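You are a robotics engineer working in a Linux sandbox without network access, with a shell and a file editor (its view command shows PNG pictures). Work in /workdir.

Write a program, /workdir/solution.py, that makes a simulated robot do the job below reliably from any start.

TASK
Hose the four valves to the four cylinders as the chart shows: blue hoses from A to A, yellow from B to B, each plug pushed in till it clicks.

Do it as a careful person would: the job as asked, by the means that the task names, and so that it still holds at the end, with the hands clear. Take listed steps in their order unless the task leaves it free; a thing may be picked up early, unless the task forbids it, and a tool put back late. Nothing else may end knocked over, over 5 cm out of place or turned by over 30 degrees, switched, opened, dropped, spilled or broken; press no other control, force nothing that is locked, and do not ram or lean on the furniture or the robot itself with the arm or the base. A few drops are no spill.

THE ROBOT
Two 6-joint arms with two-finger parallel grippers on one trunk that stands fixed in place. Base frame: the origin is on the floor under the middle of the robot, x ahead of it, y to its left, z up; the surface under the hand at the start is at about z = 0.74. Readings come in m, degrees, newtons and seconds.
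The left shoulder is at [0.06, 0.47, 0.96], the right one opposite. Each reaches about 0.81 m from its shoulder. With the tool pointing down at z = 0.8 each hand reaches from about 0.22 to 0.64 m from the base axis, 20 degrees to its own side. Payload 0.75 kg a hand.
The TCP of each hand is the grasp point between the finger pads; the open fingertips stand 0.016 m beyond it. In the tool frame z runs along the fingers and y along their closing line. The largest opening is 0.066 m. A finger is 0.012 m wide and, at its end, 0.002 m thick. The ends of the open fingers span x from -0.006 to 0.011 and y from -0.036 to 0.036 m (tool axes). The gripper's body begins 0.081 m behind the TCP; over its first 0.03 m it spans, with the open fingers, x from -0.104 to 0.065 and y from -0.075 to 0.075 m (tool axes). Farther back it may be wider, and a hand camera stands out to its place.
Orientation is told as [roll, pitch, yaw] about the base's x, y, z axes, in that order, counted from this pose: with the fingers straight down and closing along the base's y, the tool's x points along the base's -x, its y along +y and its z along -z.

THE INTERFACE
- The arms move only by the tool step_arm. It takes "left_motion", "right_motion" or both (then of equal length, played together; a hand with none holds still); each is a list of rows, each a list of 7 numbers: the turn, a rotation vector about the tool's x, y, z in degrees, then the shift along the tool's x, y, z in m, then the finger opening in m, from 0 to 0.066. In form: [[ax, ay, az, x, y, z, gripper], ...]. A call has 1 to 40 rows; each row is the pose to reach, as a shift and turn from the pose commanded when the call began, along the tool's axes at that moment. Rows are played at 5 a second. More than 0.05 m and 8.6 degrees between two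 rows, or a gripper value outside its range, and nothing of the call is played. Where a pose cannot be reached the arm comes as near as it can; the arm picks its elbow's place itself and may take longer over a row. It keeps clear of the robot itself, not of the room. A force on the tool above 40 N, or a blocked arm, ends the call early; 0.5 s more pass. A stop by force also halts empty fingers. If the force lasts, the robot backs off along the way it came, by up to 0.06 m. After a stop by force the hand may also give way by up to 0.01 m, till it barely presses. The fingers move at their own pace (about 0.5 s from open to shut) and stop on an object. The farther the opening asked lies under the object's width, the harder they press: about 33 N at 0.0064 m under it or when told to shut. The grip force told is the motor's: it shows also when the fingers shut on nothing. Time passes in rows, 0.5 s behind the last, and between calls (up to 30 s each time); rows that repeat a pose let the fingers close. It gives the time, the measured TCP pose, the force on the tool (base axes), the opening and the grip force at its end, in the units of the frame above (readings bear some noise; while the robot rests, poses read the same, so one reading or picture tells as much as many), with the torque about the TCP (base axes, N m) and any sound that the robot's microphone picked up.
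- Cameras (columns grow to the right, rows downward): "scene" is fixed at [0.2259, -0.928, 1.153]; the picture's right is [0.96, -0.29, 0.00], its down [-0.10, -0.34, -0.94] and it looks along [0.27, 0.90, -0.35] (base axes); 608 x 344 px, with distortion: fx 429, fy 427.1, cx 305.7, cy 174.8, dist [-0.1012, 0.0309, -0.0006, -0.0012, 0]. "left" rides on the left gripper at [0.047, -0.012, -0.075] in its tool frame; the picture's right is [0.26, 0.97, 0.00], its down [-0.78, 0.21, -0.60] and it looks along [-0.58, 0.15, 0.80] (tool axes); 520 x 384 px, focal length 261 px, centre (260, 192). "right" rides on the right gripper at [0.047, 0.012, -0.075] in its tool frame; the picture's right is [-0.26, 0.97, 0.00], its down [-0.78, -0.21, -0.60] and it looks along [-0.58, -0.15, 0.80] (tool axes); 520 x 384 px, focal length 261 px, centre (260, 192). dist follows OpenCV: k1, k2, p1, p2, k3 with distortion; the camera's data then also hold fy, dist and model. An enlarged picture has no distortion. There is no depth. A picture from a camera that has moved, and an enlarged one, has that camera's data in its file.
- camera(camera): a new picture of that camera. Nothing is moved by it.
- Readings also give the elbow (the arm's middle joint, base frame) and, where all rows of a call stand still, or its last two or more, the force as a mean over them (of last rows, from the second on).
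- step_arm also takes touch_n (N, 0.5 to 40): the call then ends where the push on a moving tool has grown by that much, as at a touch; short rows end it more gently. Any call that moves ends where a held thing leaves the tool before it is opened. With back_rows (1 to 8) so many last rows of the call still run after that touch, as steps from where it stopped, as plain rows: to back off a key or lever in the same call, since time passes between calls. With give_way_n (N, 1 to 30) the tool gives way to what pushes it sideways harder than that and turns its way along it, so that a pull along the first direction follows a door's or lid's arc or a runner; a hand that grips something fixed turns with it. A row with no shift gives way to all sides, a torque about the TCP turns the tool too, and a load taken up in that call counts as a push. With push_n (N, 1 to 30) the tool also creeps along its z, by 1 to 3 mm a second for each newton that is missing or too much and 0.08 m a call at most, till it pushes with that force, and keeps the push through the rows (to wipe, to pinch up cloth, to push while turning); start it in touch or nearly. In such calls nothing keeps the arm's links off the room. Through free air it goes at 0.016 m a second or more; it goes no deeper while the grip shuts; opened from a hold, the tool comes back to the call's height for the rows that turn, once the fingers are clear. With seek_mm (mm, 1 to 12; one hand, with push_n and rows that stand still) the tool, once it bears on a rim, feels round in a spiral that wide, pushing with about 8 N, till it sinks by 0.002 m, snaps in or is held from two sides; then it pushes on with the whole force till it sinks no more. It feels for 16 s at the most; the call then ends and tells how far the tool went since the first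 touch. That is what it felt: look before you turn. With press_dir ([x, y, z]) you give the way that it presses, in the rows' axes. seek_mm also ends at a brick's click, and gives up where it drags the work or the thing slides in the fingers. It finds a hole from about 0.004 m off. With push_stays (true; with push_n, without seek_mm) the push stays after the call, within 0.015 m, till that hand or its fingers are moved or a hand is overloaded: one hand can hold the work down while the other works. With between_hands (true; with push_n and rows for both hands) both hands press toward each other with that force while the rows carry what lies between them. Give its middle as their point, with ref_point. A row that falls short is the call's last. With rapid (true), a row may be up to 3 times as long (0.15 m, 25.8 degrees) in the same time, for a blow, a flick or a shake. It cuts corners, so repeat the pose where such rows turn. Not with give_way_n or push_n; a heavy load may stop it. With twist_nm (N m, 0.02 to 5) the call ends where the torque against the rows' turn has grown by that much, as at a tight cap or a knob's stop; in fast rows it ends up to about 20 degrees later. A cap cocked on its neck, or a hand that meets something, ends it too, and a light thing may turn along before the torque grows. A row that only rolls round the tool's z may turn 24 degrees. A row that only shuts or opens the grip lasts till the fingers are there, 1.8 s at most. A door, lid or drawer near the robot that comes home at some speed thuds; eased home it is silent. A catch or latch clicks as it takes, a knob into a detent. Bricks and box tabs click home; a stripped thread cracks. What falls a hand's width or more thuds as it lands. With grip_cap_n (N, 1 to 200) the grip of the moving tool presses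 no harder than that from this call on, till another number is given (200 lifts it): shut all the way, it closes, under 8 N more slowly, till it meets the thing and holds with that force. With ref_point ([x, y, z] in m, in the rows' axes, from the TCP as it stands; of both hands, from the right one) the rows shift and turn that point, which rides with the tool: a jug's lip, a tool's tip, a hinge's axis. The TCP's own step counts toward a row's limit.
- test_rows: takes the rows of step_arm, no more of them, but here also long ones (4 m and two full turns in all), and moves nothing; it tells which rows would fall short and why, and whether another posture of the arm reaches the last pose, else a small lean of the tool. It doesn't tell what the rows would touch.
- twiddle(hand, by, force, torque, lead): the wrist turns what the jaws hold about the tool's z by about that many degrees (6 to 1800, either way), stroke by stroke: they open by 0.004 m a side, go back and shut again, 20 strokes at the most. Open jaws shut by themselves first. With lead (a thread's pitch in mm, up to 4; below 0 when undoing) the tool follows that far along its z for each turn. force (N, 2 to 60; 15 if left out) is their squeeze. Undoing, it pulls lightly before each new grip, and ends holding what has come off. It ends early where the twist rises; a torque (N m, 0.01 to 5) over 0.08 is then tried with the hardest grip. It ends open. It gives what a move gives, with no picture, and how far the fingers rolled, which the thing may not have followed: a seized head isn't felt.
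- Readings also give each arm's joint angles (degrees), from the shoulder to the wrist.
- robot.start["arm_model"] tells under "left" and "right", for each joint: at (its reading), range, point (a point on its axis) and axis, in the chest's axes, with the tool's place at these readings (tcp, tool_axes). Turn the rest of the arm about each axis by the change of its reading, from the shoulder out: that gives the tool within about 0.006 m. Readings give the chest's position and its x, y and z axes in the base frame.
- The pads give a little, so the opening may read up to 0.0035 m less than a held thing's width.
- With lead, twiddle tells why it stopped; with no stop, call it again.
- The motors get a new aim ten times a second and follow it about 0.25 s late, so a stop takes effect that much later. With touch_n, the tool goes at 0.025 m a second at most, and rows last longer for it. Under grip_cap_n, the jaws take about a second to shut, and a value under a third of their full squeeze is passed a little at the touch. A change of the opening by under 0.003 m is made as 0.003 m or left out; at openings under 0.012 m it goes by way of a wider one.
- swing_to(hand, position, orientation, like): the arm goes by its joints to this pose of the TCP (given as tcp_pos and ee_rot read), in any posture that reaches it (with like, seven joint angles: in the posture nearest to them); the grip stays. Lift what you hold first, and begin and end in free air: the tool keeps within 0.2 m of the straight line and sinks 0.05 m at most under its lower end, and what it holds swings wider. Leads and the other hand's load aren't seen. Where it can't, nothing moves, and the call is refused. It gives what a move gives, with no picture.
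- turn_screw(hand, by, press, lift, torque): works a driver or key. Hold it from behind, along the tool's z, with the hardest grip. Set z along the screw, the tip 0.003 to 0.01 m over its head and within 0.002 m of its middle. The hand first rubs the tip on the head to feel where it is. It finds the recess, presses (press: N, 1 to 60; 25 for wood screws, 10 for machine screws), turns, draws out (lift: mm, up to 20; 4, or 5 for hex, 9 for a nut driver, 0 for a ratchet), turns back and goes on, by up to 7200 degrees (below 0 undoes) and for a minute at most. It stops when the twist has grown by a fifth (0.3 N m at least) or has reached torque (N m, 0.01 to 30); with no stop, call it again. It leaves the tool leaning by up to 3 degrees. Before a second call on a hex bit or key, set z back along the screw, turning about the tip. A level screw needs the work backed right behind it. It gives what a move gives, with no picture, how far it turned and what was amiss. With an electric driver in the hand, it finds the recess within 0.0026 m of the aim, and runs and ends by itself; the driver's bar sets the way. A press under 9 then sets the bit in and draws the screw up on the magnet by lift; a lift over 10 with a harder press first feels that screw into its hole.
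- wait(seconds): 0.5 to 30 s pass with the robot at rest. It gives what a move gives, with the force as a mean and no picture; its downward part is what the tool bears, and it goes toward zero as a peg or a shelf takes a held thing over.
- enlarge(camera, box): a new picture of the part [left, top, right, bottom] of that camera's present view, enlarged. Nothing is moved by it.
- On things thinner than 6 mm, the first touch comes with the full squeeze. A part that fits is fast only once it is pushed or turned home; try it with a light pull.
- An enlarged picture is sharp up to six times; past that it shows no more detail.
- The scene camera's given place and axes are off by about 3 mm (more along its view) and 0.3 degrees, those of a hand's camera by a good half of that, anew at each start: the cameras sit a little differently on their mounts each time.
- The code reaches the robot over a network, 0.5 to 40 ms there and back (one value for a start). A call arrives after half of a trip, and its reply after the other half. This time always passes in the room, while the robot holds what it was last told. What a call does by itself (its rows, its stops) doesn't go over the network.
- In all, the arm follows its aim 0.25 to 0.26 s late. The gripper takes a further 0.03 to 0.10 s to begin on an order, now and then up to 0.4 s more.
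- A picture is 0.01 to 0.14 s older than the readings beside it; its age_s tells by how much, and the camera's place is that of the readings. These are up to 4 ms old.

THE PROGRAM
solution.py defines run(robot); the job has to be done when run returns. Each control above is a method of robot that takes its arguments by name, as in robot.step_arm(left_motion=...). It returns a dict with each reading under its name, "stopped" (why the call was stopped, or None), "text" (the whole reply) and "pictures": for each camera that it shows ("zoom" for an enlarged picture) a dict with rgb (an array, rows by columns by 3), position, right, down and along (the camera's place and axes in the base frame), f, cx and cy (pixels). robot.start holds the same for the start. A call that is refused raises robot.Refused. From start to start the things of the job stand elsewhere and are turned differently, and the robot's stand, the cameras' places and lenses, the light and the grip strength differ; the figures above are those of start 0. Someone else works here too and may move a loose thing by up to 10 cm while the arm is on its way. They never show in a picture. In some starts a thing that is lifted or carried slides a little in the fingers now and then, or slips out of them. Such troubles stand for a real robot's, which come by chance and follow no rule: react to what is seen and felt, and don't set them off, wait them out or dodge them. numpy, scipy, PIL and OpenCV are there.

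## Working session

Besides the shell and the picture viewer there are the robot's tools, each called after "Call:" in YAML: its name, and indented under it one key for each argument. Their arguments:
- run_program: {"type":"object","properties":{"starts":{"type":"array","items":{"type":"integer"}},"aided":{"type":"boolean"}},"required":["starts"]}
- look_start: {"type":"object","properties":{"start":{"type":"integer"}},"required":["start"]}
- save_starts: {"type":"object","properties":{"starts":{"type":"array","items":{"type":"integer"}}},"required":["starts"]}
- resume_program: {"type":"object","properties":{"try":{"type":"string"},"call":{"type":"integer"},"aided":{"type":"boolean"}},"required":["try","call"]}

Start 0 reads:
time_s: 0.0
left_tcp_pos: [0.2718, 0.1003, 1.0816]
left_ee_rot: [1.1, 0.6, -0.3]
left_force: [-0.2, 0.4, 0.1]
left_moment: [0.0, 0.05, -0.04]
left_opening: 0.066
left_finger_force: 0.1
left_joint angles: [60.2, 14.8, 0.0, 66.3, 0.0, 100.2, 59.9]
left_elbow: [0.1271, 0.354, 1.235]
right_tcp_pos: [0.3684, -0.1951, 1.0004]
right_ee_rot: [-0.8, 0.9, 0.2]
right_force: [-0.4, -0.5, 0.1]
right_moment: [-0.05, -0.01, -0.01]
right_opening: 0.066
right_finger_force: 0.1
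right_joint angles: [41.7, 11.9, 0.0, 86.0, 0.1, 83.4, 41.4]
right_elbow: [0.1499, -0.39, 1.2409]
chest position: [0.0, -0.0001, 0.9599]
chest axes: [[1.0, -0.0002, 0.0], [0.0002, 1.0, 0.0], [0.0, 0.0, 1.0]]
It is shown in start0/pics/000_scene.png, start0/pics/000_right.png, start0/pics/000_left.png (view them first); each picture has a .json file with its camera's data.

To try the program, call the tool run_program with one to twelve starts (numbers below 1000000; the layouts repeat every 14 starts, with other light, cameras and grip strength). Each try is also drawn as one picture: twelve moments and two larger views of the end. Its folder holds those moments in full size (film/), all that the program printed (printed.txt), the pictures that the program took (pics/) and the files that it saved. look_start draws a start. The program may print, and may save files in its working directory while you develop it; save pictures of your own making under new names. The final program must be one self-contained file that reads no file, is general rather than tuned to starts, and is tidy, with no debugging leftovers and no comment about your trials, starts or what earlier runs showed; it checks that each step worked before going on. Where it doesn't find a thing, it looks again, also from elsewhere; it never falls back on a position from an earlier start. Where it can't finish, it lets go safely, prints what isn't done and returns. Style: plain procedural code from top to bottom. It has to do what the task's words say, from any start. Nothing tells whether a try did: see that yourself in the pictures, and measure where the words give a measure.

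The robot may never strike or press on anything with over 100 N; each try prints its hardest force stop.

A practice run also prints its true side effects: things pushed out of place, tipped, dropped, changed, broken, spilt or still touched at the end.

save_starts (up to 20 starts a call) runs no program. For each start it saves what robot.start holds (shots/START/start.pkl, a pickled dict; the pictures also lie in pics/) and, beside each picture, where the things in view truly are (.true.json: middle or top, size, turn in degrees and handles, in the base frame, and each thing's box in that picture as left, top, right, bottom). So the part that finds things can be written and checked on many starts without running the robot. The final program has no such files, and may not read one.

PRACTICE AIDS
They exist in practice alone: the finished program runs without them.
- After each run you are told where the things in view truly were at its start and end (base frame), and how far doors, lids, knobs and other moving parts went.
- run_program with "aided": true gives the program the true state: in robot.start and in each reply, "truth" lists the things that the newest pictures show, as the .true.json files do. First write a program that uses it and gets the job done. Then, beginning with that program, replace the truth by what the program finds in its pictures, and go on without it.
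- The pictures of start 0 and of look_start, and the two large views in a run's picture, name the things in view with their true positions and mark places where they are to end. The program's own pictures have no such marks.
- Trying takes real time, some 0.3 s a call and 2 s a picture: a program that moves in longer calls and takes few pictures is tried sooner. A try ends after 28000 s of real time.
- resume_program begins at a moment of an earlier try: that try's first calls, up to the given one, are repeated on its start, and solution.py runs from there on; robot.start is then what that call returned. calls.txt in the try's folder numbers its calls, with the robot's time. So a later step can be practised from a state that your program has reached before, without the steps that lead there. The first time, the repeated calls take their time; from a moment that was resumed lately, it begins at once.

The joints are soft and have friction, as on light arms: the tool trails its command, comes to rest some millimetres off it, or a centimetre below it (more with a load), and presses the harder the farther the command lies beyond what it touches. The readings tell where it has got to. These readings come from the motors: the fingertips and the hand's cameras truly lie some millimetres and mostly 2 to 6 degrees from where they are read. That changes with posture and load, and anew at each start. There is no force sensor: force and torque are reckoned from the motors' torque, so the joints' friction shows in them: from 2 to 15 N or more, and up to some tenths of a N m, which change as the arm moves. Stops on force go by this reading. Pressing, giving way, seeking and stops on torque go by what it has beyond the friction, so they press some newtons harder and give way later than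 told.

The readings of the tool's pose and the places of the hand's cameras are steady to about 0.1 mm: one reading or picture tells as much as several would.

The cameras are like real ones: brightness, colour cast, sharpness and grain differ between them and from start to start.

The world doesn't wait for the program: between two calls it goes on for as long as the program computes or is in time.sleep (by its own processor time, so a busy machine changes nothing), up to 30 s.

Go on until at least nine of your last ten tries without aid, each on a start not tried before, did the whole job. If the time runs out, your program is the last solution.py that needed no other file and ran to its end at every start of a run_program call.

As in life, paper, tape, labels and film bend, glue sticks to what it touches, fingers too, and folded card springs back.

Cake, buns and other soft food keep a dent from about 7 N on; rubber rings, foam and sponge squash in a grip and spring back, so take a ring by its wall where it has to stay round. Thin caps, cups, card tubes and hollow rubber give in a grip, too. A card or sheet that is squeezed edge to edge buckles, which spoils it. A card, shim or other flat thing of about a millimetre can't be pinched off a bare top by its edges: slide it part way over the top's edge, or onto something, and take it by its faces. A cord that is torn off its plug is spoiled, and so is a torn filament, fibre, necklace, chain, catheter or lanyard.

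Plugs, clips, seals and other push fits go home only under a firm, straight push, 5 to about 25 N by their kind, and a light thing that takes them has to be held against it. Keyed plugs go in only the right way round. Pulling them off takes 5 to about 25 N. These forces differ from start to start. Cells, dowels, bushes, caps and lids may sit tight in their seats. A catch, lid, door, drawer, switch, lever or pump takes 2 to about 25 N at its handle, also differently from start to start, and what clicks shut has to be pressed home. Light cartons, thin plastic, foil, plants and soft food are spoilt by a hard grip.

```bash
cd /workdir; ls -laR . | head -50; cat start0/pics/*.json; nproc; python3 -V
```

```text
.:
total 16
drwxr-xr-x  4 agent agent 4096 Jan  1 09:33 .
drwxr-xr-x 22 root  root  4096 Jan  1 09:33 ..
drwxr-xr-x  2 agent agent 4096 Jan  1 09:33 pics
drwxr-xr-x  3 agent agent 4096 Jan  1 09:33 start0

./pics:
total 8
drwxr-xr-x 2 agent agent 4096 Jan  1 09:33 .
drwxr-xr-x 4 agent agent 4096 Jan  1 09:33 ..

./start0:
total 12
drwxr-xr-x 3 agent agent 4096 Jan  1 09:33 .
drwxr-xr-x 4 agent agent 4096 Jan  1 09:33 ..
drwxr-xr-x 2 agent agent 4096 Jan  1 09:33 pics

./start0/pics:
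total 920
drwxr-xr-x 2 agent agent   4096 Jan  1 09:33 .
drwxr-xr-x 3 agent agent   4096 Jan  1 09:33 ..
-rw-r--r-- 1 agent agent    196 Jan  1  1970 000_left.json
-rw-r--r-- 1 agent agent 297061 Jan  1  1970 000_left.png
-rw-r--r-- 1 agent agent    201 Jan  1  1970 000_right.json
-rw-r--r-- 1 agent agent 287672 Jan  1  1970 000_right.png
-rw-r--r-- 1 agent agent    277 Jan  1  1970 000_scene.json
-rw-r--r-- 1 agent agent 328548 Jan  1  1970 000_scene.png
{"position": [0.2249, 0.0875, 1.1573], "right": [-0.2517, 0.9675, 0.0235], "down": [0.7847, 0.1898, 0.5902], "along": [0.5666, 0.167, -0.807], "f": 260.9, "cx": 260.0, "cy": 192.0, "age_s": 0.033}{"position": [0.3222, -0.1819, 1.0766], "right": [0.2523, 0.9676, -0.0156], "down": [0.7875, -0.1959, 0.5843], "along": [0.5623, -0.1597, -0.8114], "f": 260.9, "cx": 260.0, "cy": 192.0, "age_s": 0.039}{"position": [0.2259, -0.928, 1.153], "right": [0.9568, -0.2907, 0.0], "down": [-0.1027, -0.3381, -0.9355], "along": [0.2719, 0.8951, -0.3534], "f": 429.0, "cx": 305.7, "cy": 174.8, "fy": 427.1, "dist": [-0.1012, 0.0309, -0.0006, -0.0012, 0], "model": "radial", "age_s": 0.023}2
Python 3.13.15
```

View /workdir/start0/pics/000_scene.png

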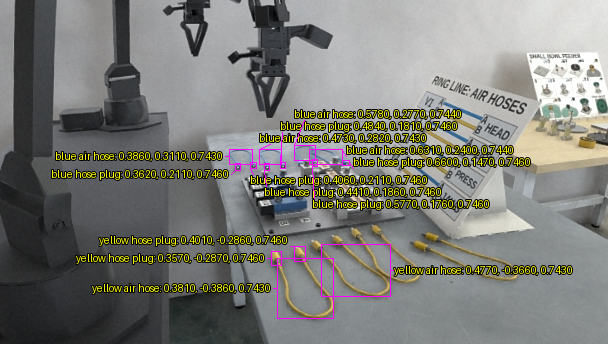

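View /workdir/start0/pics/000_right.png

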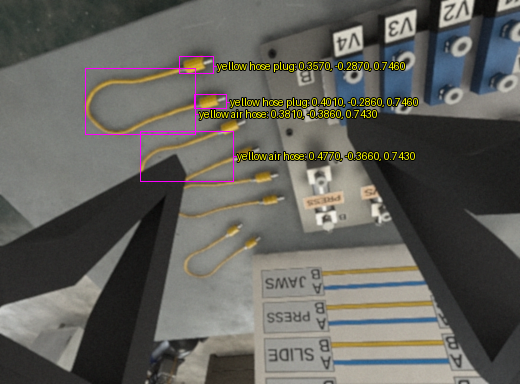

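View /workdir/start0/pics/000_left.png

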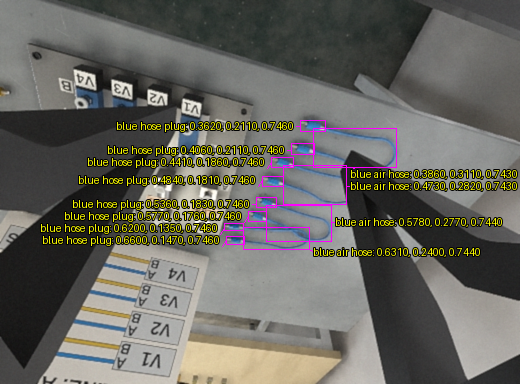

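Call:
save_starts:
  starts: [0,1,2,3,4,5,6,7,8,9,10,11,12,13]

```text
shots/0: start.pkl, pics/000_scene.true.json, pics/000_right.true.json, pics/000_left.true.json
shots/1: start.pkl, pics/000_scene.true.json, pics/000_right.true.json, pics/000_left.true.json
shots/2: start.pkl, pics/000_scene.true.json, pics/000_right.true.json, pics/000_left.true.json
shots/3: start.pkl, pics/000_scene.true.json, pics/000_right.true.json, pics/000_left.true.json
shots/4: start.pkl, pics/000_scene.true.json, pics/000_right.true.json, pics/000_left.true.json
shots/5: start.pkl, pics/000_scene.true.json, pics/000_right.true.json, pics/000_left.true.json
shots/6: start.pkl, pics/000_scene.true.json, pics/000_right.true.json, pics/000_left.true.json
shots/7: start.pkl, pics/000_scene.true.json, pics/000_right.true.json, pics/000_left.true.json
shots/8: start.pkl, pics/000_scene.true.json, pics/000_right.true.json, pics/000_left.true.json
shots/9: start.pkl, pics/000_scene.true.json, pics/000_right.true.json, pics/000_left.true.json
shots/10: start.pkl, pics/000_scene.true.json, pics/000_right.true.json, pics/000_left.true.json
shots/11: start.pkl, pics/000_scene.true.json, pics/000_right.true.json, pics/000_left.true.json
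shots/12: start.pkl, pics/000_scene.true.json, pics/000_right.true.json, pics/000_left.true.json
shots/13: start.pkl, pics/000_scene.true.json, pics/000_right.true.json, pics/000_left.true.json
```

```bash
cd /workdir; ls -R shots | head -40; ls pics | head; cat shots/0/*scene*.true.json shots/0/pics/*scene*.true.json 2>/dev/null
```

```text
shots:
0
1
10
11
12
13
2
3
4
5
6
7
8
9

shots/0:
pics
start.pkl

shots/0/pics:
000_left.json
000_left.png
000_left.true.json
000_right.json
000_right.png
000_right.true.json
000_scene.json
000_scene.png
000_scene.true.json

shots/1:
pics
start.pkl

shots/1/pics:
000_left.json
000_left.png
000_left.true.json
000_right.json
{"time_s": 0.0, "things": [{"name": "blue air hose", "centre": [0.386, 0.311, 0.743], "corners": [[0.406, 0.23, 0.746], [0.403, 0.373, 0.742], [0.364, 0.369, 0.742], [0.362, 0.231, 0.746]], "top_z": 0.746, "box": [229, 149, 252, 164]}, {"name": "blue hose plug", "centre": [0.362, 0.211, 0.746], "size": [0.013, 0.013, 0.041], "yaw": 5.0, "tilt": 90, "foot_top_z": [0.74, 0.753], "box": [235, 163, 240, 170]}, {"name": "blue hose plug", "centre": [0.406, 0.211, 0.746], "size": [0.013, 0.013, 0.041], "yaw": 13.0, "tilt": 90, "foot_top_z": [0.74, 0.753], "box": [250, 162, 256, 168]}, {"name": "blue air hose", "centre": [0.473, 0.282, 0.743], "corners": [[0.496, 0.343, 0.742], [0.458, 0.342, 0.742], [0.443, 0.205, 0.746], [0.487, 0.2, 0.746]], "top_z": 0.746, "box": [259, 149, 281, 164]}, {"name": "blue hose plug", "centre": [0.441, 0.186, 0.746], "size": [0.013, 0.013, 0.041], "yaw": 0.0, "tilt": 90, "foot_top_z": [0.74, 0.753], "box": [264, 163, 269, 170]}, {"name": "blue hose plug", "centre": [0.484, 0.181, 0.746], "size": [0.013, 0.013, 0.041], "yaw": 8.0, "tilt": 90, "foot_top_z": [0.74, 0.753], "box": [280, 162, 285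, 168]}, {"name": "blue air hose", "centre": [0.578, 0.277, 0.744], "corners": [[0.607, 0.335, 0.747], [0.568, 0.337, 0.743], [0.54, 0.202, 0.746], [0.582, 0.195, 0.746]], "top_z": 0.747, "box": [294, 145, 315, 160]}, {"name": "blue hose plug", "centre": [0.536, 0.183, 0.746], "size": [0.013, 0.013, 0.041], "yaw": 169.0, "tilt": 90, "foot_top_z": [0.739, 0.754]}, {"name": "blue hose plug", "centre": [0.577, 0.176, 0.746], "size": [0.013, 0.013, 0.041], "yaw": 167.0, "tilt": 90, "foot_top_z": [0.739, 0.754], "box": [312, 159, 317, 166]}, {"name": "blue air hose", "centre": [0.631, 0.24, 0.744], "corners": [[0.66, 0.166, 0.746], [0.636, 0.305, 0.742], [0.6, 0.291, 0.744], [0.619, 0.154, 0.746]], "top_z": 0.746, "box": [309, 149, 342, 164]}, {"name": "blue hose plug", "centre": [0.62, 0.135, 0.746], "size": [0.013, 0.013, 0.041], "yaw": 4.0, "tilt": 90, "foot_top_z": [0.739, 0.754]}, {"name": "blue hose plug", "centre": [0.66, 0.147, 0.746], "size": [0.013, 0.013, 0.041], "yaw": 0.0, "tilt": 90, "foot_top_z": [0.74, 0.753], "box": [342, 160, 349, 165]}, {"name": "yellow air hose", "centre": [0.381, -0.386, 0.743], "corners": [[0.405, -0.444, 0.742], [0.402, -0.306, 0.746], [0.357, -0.306, 0.746], [0.366, -0.449, 0.742]], "top_z": 0.746, "box": [277, 258, 333, 318]}, {"name": "yellow hose plug", "centre": [0.357, -0.287, 0.746], "size": [0.013, 0.013, 0.041], "yaw": 5.0, "tilt": 90, "foot_top_z": [0.74, 0.753], "box": [271, 251, 281, 265]}, {"name": "yellow hose plug", "centre": [0.401, -0.286, 0.746], "size": [0.013, 0.013, 0.041], "yaw": 178.0, "tilt": 90, "foot_top_z": [0.74, 0.753], "box": [294, 246, 305, 261]}, {"name": "yellow air hose", "centre": [0.477, -0.366, 0.743], "corners": [[0.511, -0.419, 0.742], [0.486, -0.283, 0.746], [0.442, -0.29, 0.746], [0.473, -0.43, 0.742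]], "top_z": 0.746, "box": [321, 244, 390, 296]}]}
```

```bash
cd /workdir; python3 -c "
import pickle,json,pprint
s=pickle.load(open('shots/0/start.pkl','rb'))
for k,v in s.items():
    if k=='pictures':
        for c,p in v.items(): print(c,{a:(b if a!='rgb' else b.shape) for a,b in p.items()})
    else: print(k,':',v)
import collections
for i in range(14):
    names=collections.Counter()
    for c in ['scene','left','right']:
        t=json.load(open(f'shots/{i}/pics/000_{c}.true.json'))
        for th in t['things']: names[th['name']]+=1
    print(i,dict(names))
"
python3 -c "
from PIL import Image
W=Image.new('RGB',(608*3,344*5))
for i in range(14):
    W.paste(Image.open(f'/workdir/shots/{i}/pics/000_scene.png'),((i%3)*608,(i//3)*344))
W.save('/workdir/m_scene.png')
"; pip list 2>/dev/null
```

```text
stopped : None
text : time_s: 0.0
left_tcp_pos: [0.2718, 0.1003, 1.0816]
left_ee_rot: [1.1, 0.6, -0.3]
left_force: [-0.2, 0.4, 0.1]
left_moment: [0.0, 0.05, -0.04]
left_opening: 0.066
left_finger_force: 0.1
left_joint angles: [60.2, 14.8, 0.0, 66.3, 0.0, 100.2, 59.9]
left_elbow: [0.1271, 0.354, 1.235]
right_tcp_pos: [0.3684, -0.1951, 1.0004]
right_ee_rot: [-0.8, 0.9, 0.2]
right_force: [-0.4, -0.5, 0.1]
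right_moment: [-0.05, -0.01, -0.01]
right_opening: 0.066
right_finger_force: 0.1
right_joint angles: [41.7, 11.9, 0.0, 86.0, 0.1, 83.4, 41.4]
right_elbow: [0.1499, -0.39, 1.2409]
chest position: [0.0, -0.0001, 0.9599]
chest axes: [[1.0, -0.0002, 0.0], [0.0002, 1.0, 0.0], [0.0, 0.0, 1.0]]
time_s : 0.0
left_tcp_pos : [0.2718, 0.1003, 1.0816]
left_ee_rot : [1.1, 0.6, -0.3]
left_force : [-0.2, 0.4, 0.1]
left_moment : [0.0, 0.05, -0.04]
left_opening : 0.066
left_finger_force : 0.1
left_joint angles : [60.2, 14.8, 0.0, 66.3, 0.0, 100.2, 59.9]
left_elbow : [0.1271, 0.354, 1.235]
right_tcp_pos : [0.3684, -0.1951, 1.0004]
right_ee_rot : [-0.8, 0.9, 0.2]
right_force : [-0.4, -0.5, 0.1]
right_moment : [-0.05, -0.01, -0.01]
right_opening : 0.066
right_finger_force : 0.1
right_joint angles : [41.7, 11.9, 0.0, 86.0, 0.1, 83.4, 41.4]
right_elbow : [0.1499, -0.39, 1.2409]
chest position : [0.0, -0.0001, 0.9599]
chest axes : [[1.0, -0.0002, 0.0], [0.0002, 1.0, 0.0], [0.0, 0.0, 1.0]]
scene {'position': array([ 0.2259, -0.928 ,  1.153 ]), 'right': array([ 0.9568, -0.2907,  0.    ]), 'down': array([-0.1027, -0.3381, -0.9355]), 'along': array([ 0.2719,  0.8951, -0.3534]), 'f': 429.0, 'cx': 305.7, 'cy': 174.8, 'fy': 427.1, 'dist': array([-0.1012,  0.0309, -0.0006, -0.0012,  0.    ]), 'model': 'radial', 'age_s': 0.023, 'rgb': (344, 608, 3)}
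right {'position': array([ 0.3222, -0.1819,  1.0766]), 'right': array([ 0.2523,  0.9676, -0.0156]), 'down': array([ 0.7875, -0.1959,  0.5843]), 'along': array([ 0.5623, -0.1597, -0.8114]), 'f': 260.9, 'cx': 260.0, 'cy': 192.0, 'age_s': 0.039, 'rgb': (384, 520, 3)}
left {'position': array([0.2249, 0.0875, 1.1573]), 'right': array([-0.2517,  0.9675,  0.0235]), 'down': array([0.7847, 0.1898, 0.5902]), 'along': array([ 0.5666,  0.167 , -0.807 ]), 'f': 260.9, 'cx': 260.0, 'cy': 192.0, 'age_s': 0.033, 'rgb': (384, 520, 3)}
arm_model : {'left': {'at': [60.17, 14.78, 0.0, 66.33, 0.02, 100.18, 59.86], 'range': [[-175.0, 175.0], [-104.0, 70.0], [0.0, 0.0], [2.0, 178.0], [-175.0, 175.0], [-105.0, 126.0], [-175.0, 175.0]], 'point': [[0.06, 0.47, -0.048], [0.06, 0.47, 0.0], [0.06, 0.47, 0.0], [0.1267, 0.3537, 0.2749], [0.225, 0.1823, 0.3058], [0.2742, 0.0966, 0.3213], [0.273, 0.0986, 0.2166]], 'axis': [[0.0, 0.0, -1.0], [0.8675, 0.4975, 0.0], [0.0, 0.0, 0.0], [0.8675, 0.4975, 0.0], [-0.4915, 0.857, -0.1546], [0.8675, 0.4974, -0.0004], [0.0115, -0.0192, 0.9998]], 'slides': [False, False, False, False, False, False, False], 'tcp': [0.2719, 0.1004, 0.1216], 'tool_axes': [[-0.9999, 0.0045, 0.0108], [0.0047, 0.9998, 0.0191], [-0.0107, 0.0192, -0.9998]]}, 'right': {'at': [41.69, 11.91, 0.0, 85.95, 0.07, 83.35, 41.45], 'range': [[-175.0, 175.0], [-104.0, 70.0], [0.0, 0.0], [2.0, 178.0], [-175.0, 175.0], [-105.0, 126.0], [-175.0, 175.0]], 'point': [[0.06, -0.47, -0.0481], [0.06, -0.47, 0.0], [0.06, -0.47, 0.0], [0.1497, -0.3901, 0.2813], [0.2977, -0.2583, 0.2539], [0.3717, -0.1924, 0.2402], [0.3699, -0.1938, 0.1355]], 'axis': [[0.0, 0.0, 1.0], [-0.6651, 0.7468, 0.0], [0.0, 0.0, 0.0], [-0.6651, 0.7468, 0.0], [0.7398, 0.6588, -0.1368], [-0.665, 0.7469, 0.0012], [-0.0167, -0.0132, -0.9998]], 'slides':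 [False, False, False, False, False, False, False], 'tcp': [0.3684, -0.1951, 0.0405], 'tool_axes': [[-0.9999, -0.0032, 0.0159], [-0.0034, 0.9999, -0.0132], [-0.0159, -0.0132, -0.9998]]}}
0 {'blue air hose': 12, 'blue hose plug': 24, 'yellow air hose': 6, 'yellow hose plug': 6}
1 {'blue air hose': 12, 'blue hose plug': 24, 'yellow air hose': 6, 'yellow hose plug': 6}
2 {'blue air hose': 12, 'blue hose plug': 24, 'yellow air hose': 6, 'yellow hose plug': 6}
3 {'blue air hose': 12, 'blue hose plug': 24, 'yellow air hose': 6, 'yellow hose plug': 6}
4 {'blue air hose': 12, 'blue hose plug': 21, 'yellow air hose': 6, 'yellow hose plug': 9}
5 {'blue air hose': 12, 'blue hose plug': 24, 'yellow air hose': 6, 'yellow hose plug': 6}
6 {'blue air hose': 12, 'blue hose plug': 24, 'yellow air hose': 6, 'yellow hose plug': 6}
7 {'blue air hose': 12, 'blue hose plug': 24, 'yellow air hose': 6, 'yellow hose plug': 6}
8 {'blue air hose': 12, 'blue hose plug': 24, 'yellow air hose': 6, 'yellow hose plug': 6}
9 {'blue air hose': 12, 'blue hose plug': 24, 'yellow air hose': 6, 'yellow hose plug': 6}
10 {'blue air hose': 12, 'blue hose plug': 21, 'yellow air hose': 6, 'yellow hose plug': 9}
11 {'blue air hose': 12, 'blue hose plug': 24, 'yellow air hose': 6, 'yellow hose plug': 6}
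12 {'blue air hose': 12, 'blue hose plug': 24, 'yellow air hose': 6, 'yellow hose plug': 6}
13 {'blue air hose': 12, 'blue hose plug': 24, 'yellow air hose': 6, 'yellow hose plug': 6}
```

View /workdir/m_scene.png

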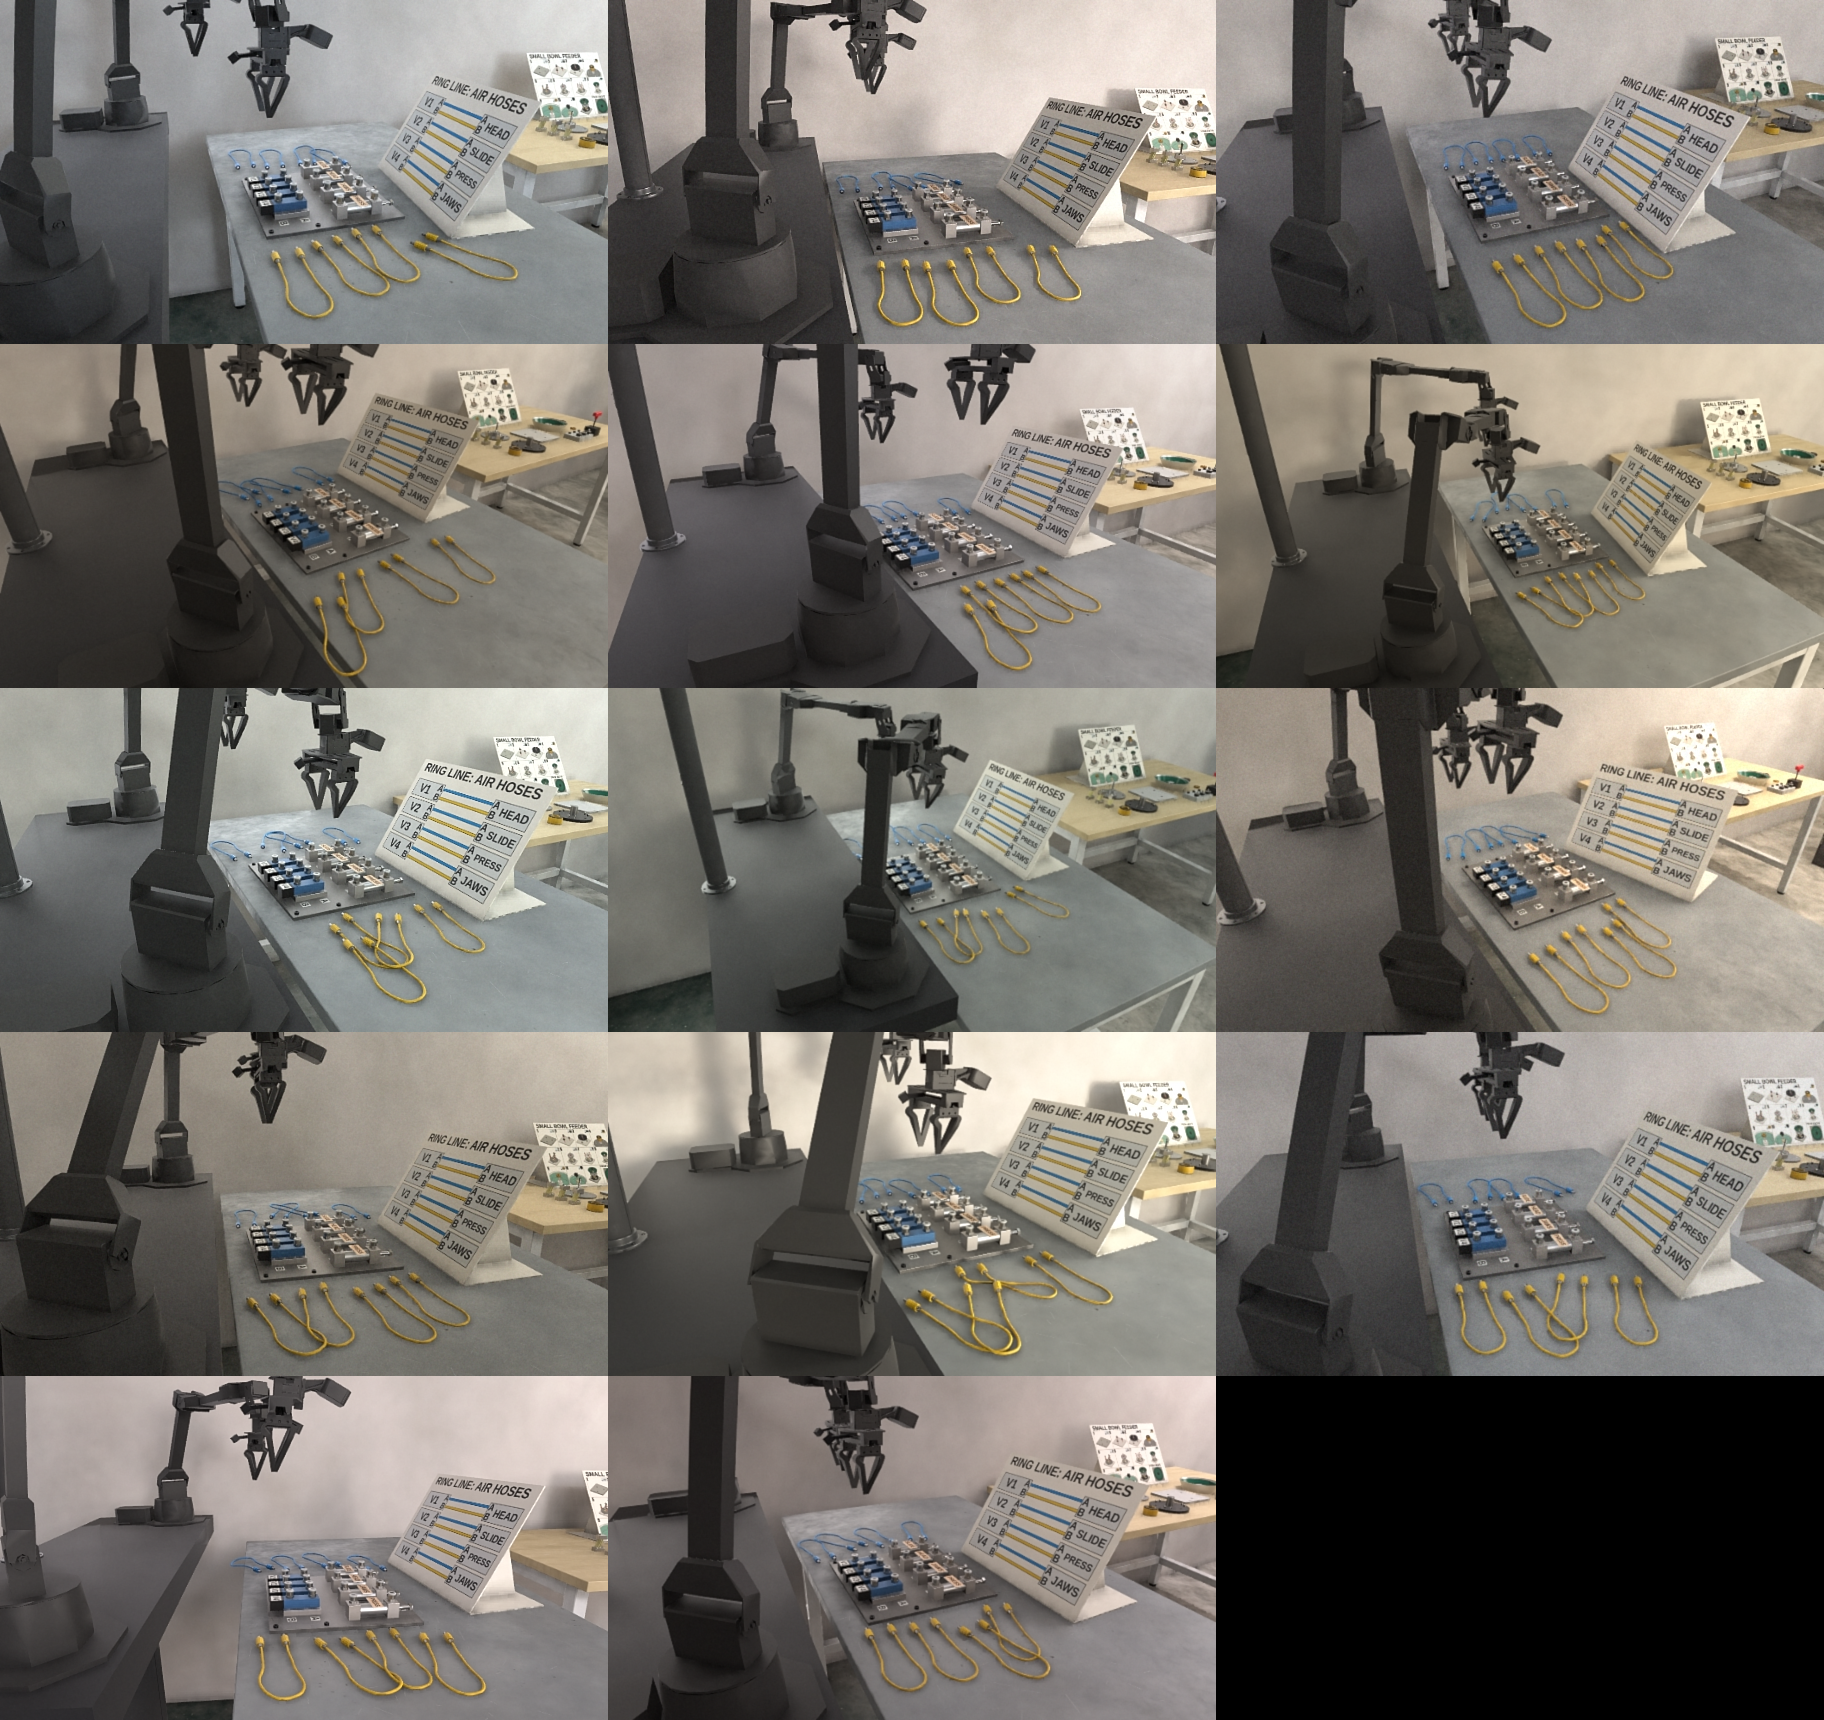

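```bash
cd /workdir; cat > lib0.py <<'EOF'
import numpy as np, cv2
from scipy.spatial.transform import Rotation as Rot
R0=np.diag([-1.,1.,-1.])
def rpy2R(rpy): return Rot.from_euler('xyz',rpy,degrees=True).as_matrix()@R0
def R2rpy(R): return Rot.from_matrix(R@R0.T).as_euler('xyz',degrees=True)
EOF
cat > solution.py <<'EOF'
import numpy as np, cv2, pickle
from scipy.spatial.transform import Rotation as Rot
R0=np.diag([-1.,1.,-1.])
def rpy2R(rpy): return Rot.from_euler('xyz',rpy,degrees=True).as_matrix()@R0
def R2rpy(R): return Rot.from_matrix(R@R0.T).as_euler('xyz',degrees=True)
def run(robot):
    s=robot.start
    print(s.keys())
    print(s.get('truth'))
    r=robot.swing_to(hand='left',position=[0.33,0.3,1.0],orientation=[0,0,0])
    print(r['text'], r['pictures'].keys())
    r=robot.swing_to(hand='right',position=[0.45,-0.03,0.92],orientation=[0,20,0])
    print(r['text'])
    r=robot.camera(camera='right')
    print(r['text'],r.keys())
    r=robot.enlarge(camera='right',box=[130,20,390,212])
    print(r['text'],{k:(v if k!='rgb' else v.shape) for k,v in r['pictures']['zoom'].items()})
    r=robot.enlarge(camera='right',box=[0,0,520,384])
    print(r['text'],{k:(v if k!='rgb' else v.shape) for k,v in r['pictures']['zoom'].items()})
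    r=robot.enlarge(camera='scene',box=[230,140,420,250])
    print(r['text'],{k:(v if k!='rgb' else v.shape) for k,v in r['pictures']['zoom'].items()})
    r=robot.step_arm(right_motion=[[0,0,0,0,0,0,0.02]]*3)
    print(r['text'],r['pictures'].keys())
    r=robot.enlarge(camera='scene',box=[230,20,420,200])
EOF
```

```text
(no output)
```

Call:
run_program:
  starts: [0]
  aided: true

```text
start 0: the program crashed; ended at 2 s after 2 calls; force stops 0; side effects: none; picture: runs/002_start0/film.png
truly, at the start (base frame, m): blue air hose middle [0.386, 0.311, 0.743]; blue hose plug middle [0.362, 0.211, 0.746], turned 5.0 degrees; blue hose plug middle [0.406, 0.211, 0.746], turned 13.0 degrees; blue air hose middle [0.473, 0.282, 0.743]; blue hose plug middle [0.441, 0.186, 0.746], turned 0.0 degrees; blue hose plug middle [0.484, 0.181, 0.746], turned 8.0 degrees; blue air hose middle [0.578, 0.277, 0.744]; blue hose plug middle [0.536, 0.183, 0.746], turned 169.0 degrees; blue hose plug middle [0.577, 0.176, 0.746], turned 167.0 degrees; blue air hose middle [0.631, 0.24, 0.744]; blue hose plug middle [0.62, 0.135, 0.746], turned 4.0 degrees; blue hose plug middle [0.66, 0.147, 0.746], turned 0.0 degrees; yellow air hose middle [0.381, -0.386, 0.743]; yellow hose plug middle [0.357, -0.287, 0.746], turned 5.0 degrees; yellow hose plug middle [0.401, -0.286, 0.746], turned 178.0 degrees; yellow air hose middle [0.477, -0.366, 0.743]
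truly, at the end (base frame, m): blue air hose middle [0.386, 0.311, 0.743]; blue hose plug middle [0.362, 0.211, 0.746], turned 5.0 degrees; blue hose plug middle [0.406, 0.211, 0.746], turned 13.0 degrees; blue air hose middle [0.473, 0.282, 0.743]; blue hose plug middle [0.441, 0.186, 0.746], turned 0.0 degrees; blue hose plug middle [0.484, 0.181, 0.746], turned 8.0 degrees; blue air hose middle [0.578, 0.277, 0.744]; blue hose plug middle [0.536, 0.183, 0.746], turned 169.0 degrees; blue hose plug middle [0.577, 0.176, 0.746], turned 167.0 degrees; blue air hose middle [0.631, 0.24, 0.744]; blue hose plug middle [0.62, 0.135, 0.746], turned 4.0 degrees; blue hose plug middle [0.66, 0.147, 0.746], turned 0.0 degrees; yellow air hose middle [0.381, -0.386, 0.743]; yellow hose plug middle [0.357, -0.287, 0.746], turned 5.0 degrees; yellow hose plug middle [0.401, -0.286, 0.746], turned 178.0 degrees; yellow air hose middle [0.477, -0.366, 0.743]
.013, 0.041], 'yaw': 167.0, 'tilt': 90, 'foot_top_z': [0.739, 0.754]}, {'name': 'blue air hose', 'centre': [0.631, 0.24, 0.744], 'corners': [[0.66, 0.166, 0.746], [0.636, 0.305, 0.742], [0.6, 0.291, 0.744], [0.619, 0.154, 0.746]], 'top_z': 0.746}, {'name': 'blue hose plug', 'centre': [0.62, 0.135, 0.746], 'size': [0.013, 0.013, 0.041], 'yaw': 4.0, 'tilt': 90, 'foot_top_z': [0.739, 0.754]}, {'name': 'blue hose plug', 'centre': [0.66, 0.147, 0.746], 'size': [0.013, 0.013, 0.041], 'yaw': 0.0, 'tilt': 90, 'foot_top_z': [0.74, 0.753]}, {'name': 'yellow air hose', 'centre': [0.381, -0.386, 0.743], 'corners': [[0.405, -0.444, 0.742], [0.402, -0.306, 0.746], [0.357, -0.306, 0.746], [0.366, -0.449, 0.742]], 'top_z': 0.746}, {'name': 'yellow hose plug', 'centre': [0.357, -0.287, 0.746], 'size': [0.013, 0.013, 0.041], 'yaw': 5.0, 'tilt':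 90, 'foot_top_z': [0.74, 0.753]}, {'name': 'yellow hose plug', 'centre': [0.401, -0.286, 0.746], 'size': [0.013, 0.013, 0.041], 'yaw': 178.0, 'tilt': 90, 'foot_top_z': [0.74, 0.753]}, {'name': 'yellow air hose', 'centre': [0.477, -0.366, 0.743], 'corners': [[0.511, -0.419, 0.742], [0.486, -0.283, 0.746], [0.442, -0.29, 0.746], [0.473, -0.43, 0.742]], 'top_z': 0.746}]
time_s: 1.6
left_tcp_pos: [0.3301, 0.2989, 0.9936]
left_ee_rot: [0.7, 1.0, -0.2]
left_force: [7.9, -6.7, 2.4]
left_moment: [0.1, 0.09, 0.09]
left_opening: 0.066
left_finger_force: 0.1
left_joint angles: [32.4, -5.1, 0.0, 108.8, 0.0, 77.6, 32.1]
left_elbow: [0.087, 0.4529, 1.2639]
right_tcp_pos: [0.3681, -0.1951, 1.0005]
right_ee_rot: [-0.8, 1.0, 0.2]
right_force: [-4.3, -3.0, -2.9]
right_moment: [0.08, -0.16, 0.02]
right_opening: 0.066
right_finger_force: 0.2
right_joint angles: [41.7, 11.9, 0.0, 85.9, 0.1, 83.5, 41.4]
right_elbow: [0.1499, -0.39, 1.2409]
chest position: [0.0, -0.0001, 0.9599]
chest axes: [[1.0, 0.0, 0.0], [0.0, 1.0, 0.0], [0.0, 0.0, 1.0]] dict_keys([])
Traceback (most recent call last):
  File "solution.py", line 12, in run
    r=robot.swing_to(hand='right',position=[0.45,-0.03,0.92],orientation=[0,20,0])
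Refused: it found no way there; nothing moved
```

```bash
cd /workdir; cat >> lib0.py <<'EOF'
def fk(model,q):
    R=np.eye(3); t=np.zeros(3)
    for i in range(7):
        ax=np.array(model['axis'][i],float)
        if not ax.any(): continue
        Ri=Rot.from_rotvec(ax/np.linalg.norm(ax)*np.radians(q[i]-model['at'][i])).as_matrix()
        p=np.array(model['point'][i]); t=t+R@(p-Ri@p); R=R@Ri
    return R@np.array(model['tcp'])+t+[0,0,0.96], R@np.array(model['tool_axes']).T
EOF
python3 -c "
from lib0 import *
import pickle
np.set_printoptions(precision=4,suppress=True)
for i in range(14):
  s=pickle.load(open(f'shots/{i}/start.pkl','rb'))
  print(i,s['chest position'],s['left_tcp_pos'],s['right_tcp_pos'],s['arm_model']['left']['point'][1],s['pictures']['left']['f'],s['pictures']['right']['f'],s['pictures']['scene']['position'])
  for h in ['left','right']:
    p=s['pictures'][h]; R=rpy2R(s[h+'_ee_rot'])
    if i<3:print('   ',R.T@(p['position']-s[h+'_tcp_pos']),R.T@p['right'],R.T@p['down'],R.T@p['along'])
s=pickle.load(open('shots/0/start.pkl','rb'))
for h in ['left','right']:
  m=s['arm_model'][h]
  for q in ([0,0,0,0,0,0,0],[0,0,0,90,0,0,0],[0,0,0,90,0,90,0],[30,0,0,90,0,90,0],[0,0,0,90,30,90,0],[0,0,0,90,0,90,30]):
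    p,R=fk(m,q); print(h,q,p,R2rpy(R))
"
python3 -c "
from PIL import Image
W=Image.new('RGB',(520*3,384*3))
for k,i in enumerate([1,2,3,4,5,6,7,8,9]):
    W.paste(Image.open(f'/workdir/shots/{i}/pics/000_right.png'),((k%3)*520,(k//3)*384))
W.save('/workdir/m.png')
"
```

```text
0 [0.0, -0.0001, 0.9599] [0.2718, 0.1003, 1.0816] [0.3684, -0.1951, 1.0004] [0.06, 0.47, 0.0] 260.9 260.9 [ 0.2259 -0.928   1.153 ]
    [ 0.0476 -0.0116 -0.0754] [ 0.257   0.9664 -0.0023] [-0.7775  0.2054 -0.5945] [-0.5741  0.1546  0.8041]
    [ 0.0473  0.0123 -0.0756] [-0.2559  0.9668 -0.0019] [-0.7775 -0.207  -0.5938] [-0.5744 -0.1504  0.8047]
1 [-0.0001, 0.0, 0.9599] [0.3196, 0.1519, 1.0371] [0.2599, -0.1275, 1.0822] [0.06, 0.47, 0.0] 260.9 260.9 [ 0.1504 -0.919   1.0979]
    [ 0.0477 -0.0124 -0.0754] [0.2562 0.9667 0.0003] [-0.7764  0.2061 -0.5956] [-0.5758  0.1523  0.8033]
    [ 0.0471  0.0118 -0.0758] [-0.2563  0.9666  0.0007] [-0.7767 -0.2055 -0.5954] [-0.5753 -0.1532  0.8035]
2 [-0.0002, -0.0, 0.9599] [0.3598, 0.2137, 1.0529] [0.3272, -0.1327, 1.022] [0.06, 0.47, 0.0] 260.9 260.9 [ 0.1357 -0.8454  1.2287]
    [ 0.0481 -0.0118 -0.0754] [ 0.2564  0.9666 -0.0012] [-0.7762  0.2052 -0.5962] [-0.5759  0.1538  0.803 ]
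    [ 0.0475  0.0123 -0.076 ] [-0.255   0.967  -0.0009] [-0.7766 -0.2053 -0.5955] [-0.5761 -0.1511  0.8033]
3 [0.0, 0.0, 0.96] [0.3338, 0.1161, 1.0497] [0.3437, -0.2384, 1.0835] [0.06, 0.47, 0.0] 260.9 260.9 [-0.0177 -0.8346  1.2479]
4 [0.0002, -0.0001, 0.9601] [0.3349, 0.1134, 1.0062] [0.3717, -0.2833, 1.0987] [0.06, 0.47, 0.0] 260.9 260.9 [-0.0499 -0.8972  1.169 ]
5 [0.0002, 0.0001, 0.96] [0.4093, 0.2606, 1.0175] [0.3419, -0.0834, 0.9693] [0.06, 0.47, 0.0] 260.9 260.9 [ 0.0266 -1.0813  1.3966]
6 [-0.0001, -0.0002, 0.9599] [0.2682, 0.1102, 1.073] [0.3852, -0.1592, 0.97] [0.06, 0.47, 0.0] 260.9 260.9 [ 0.0326 -0.8602  1.1646]
7 [0.0001, 0.0, 0.9599] [0.323, 0.1433, 1.0205] [0.3311, -0.1231, 1.0354] [0.06, 0.47, 0.0] 260.9 260.9 [-0.1381 -1.0841  1.4301]
8 [0.0001, 0.0001, 0.9601] [0.3234, 0.1426, 0.9946] [0.3064, -0.1776, 1.0742] [0.06, 0.47, 0.0] 260.9 260.9 [ 0.0061 -0.7822  1.2665]
9 [0.0, 0.0001, 0.96] [0.3077, 0.1757, 1.0931] [0.2858, -0.0348, 1.0541] [0.06, 0.47, 0.0] 260.9 260.9 [ 0.1817 -0.8128  1.0777]
10 [0.0002, 0.0001, 0.9601] [0.4114, 0.3546, 1.0605] [0.3488, -0.0437, 0.9685] [0.06, 0.47, 0.0] 260.9 260.9 [ 0.0321 -0.7657  1.1402]
11 [0.0, 0.0, 0.9599] [0.3833, 0.2325, 0.9939] [0.342, -0.0833, 1.0281] [0.06, 0.47, 0.0] 260.9 260.9 [ 0.1686 -0.8019  1.1897]
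12 [0.0001, -0.0001, 0.9599] [0.3409, 0.0912, 1.0174] [0.3786, -0.2535, 1.0521] [0.06, 0.47, 0.0] 260.9 260.9 [ 0.3396 -0.9535  1.0723]
13 [-0.0001, -0.0, 0.96] [0.3734, 0.1867, 0.9906] [0.3263, -0.1339, 1.0078] [0.06, 0.47, 0.0] 260.9 260.9 [ 0.1022 -0.8915  1.1872]
left [0, 0, 0, 0, 0, 0, 0] [0.1194 0.47   1.7598] [179.9959   0.0533 179.952 ]
left [0, 0, 0, 90, 0, 0, 0] [0.6193 0.4701 1.2601] [-135.8846  -89.9257  135.8843]
left [0, 0, 0, 90, 0, 90, 0] [0.4196 0.47   1.0603] [-0.0061 -0.0533  0.0507]
left [30, 0, 0, 90, 0, 90, 0] [0.3714 0.2903 1.0603] [ -0.0061  -0.0533 -29.9493]
left [0, 0, 0, 90, 30, 90, 0] [0.4196 0.3702 1.0871] [-30.0061  -0.0238   0.0692]
left [0, 0, 0, 90, 0, 90, 30] [0.4196 0.47   1.0603] [-0.0094 -0.0498 30.0507]
right [0, 0, 0, 0, 0, 0, 0] [ 0.1195 -0.47    1.7599] [-179.9976    0.0395 -179.9604]
right [0, 0, 0, 90, 0, 0, 0] [ 0.6193 -0.47    1.26  ] [ 133.6805  -89.9428 -133.6799]
right [0, 0, 0, 90, 0, 90, 0] [ 0.4196 -0.47    1.0602] [ 0.0002 -0.0395 -0.0425]
right [30, 0, 0, 90, 0, 90, 0] [ 0.3714 -0.2902  1.0602] [ 0.0002 -0.0395 29.9575]
right [0, 0, 0, 90, 30, 90, 0] [ 0.4196 -0.3701  1.087 ] [30.0002 -0.0149 -0.0584]
right [0, 0, 0, 90, 0, 90, 30] [ 0.4196 -0.4701  1.0602] [ -0.0038  -0.0396 -30.0425]
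```

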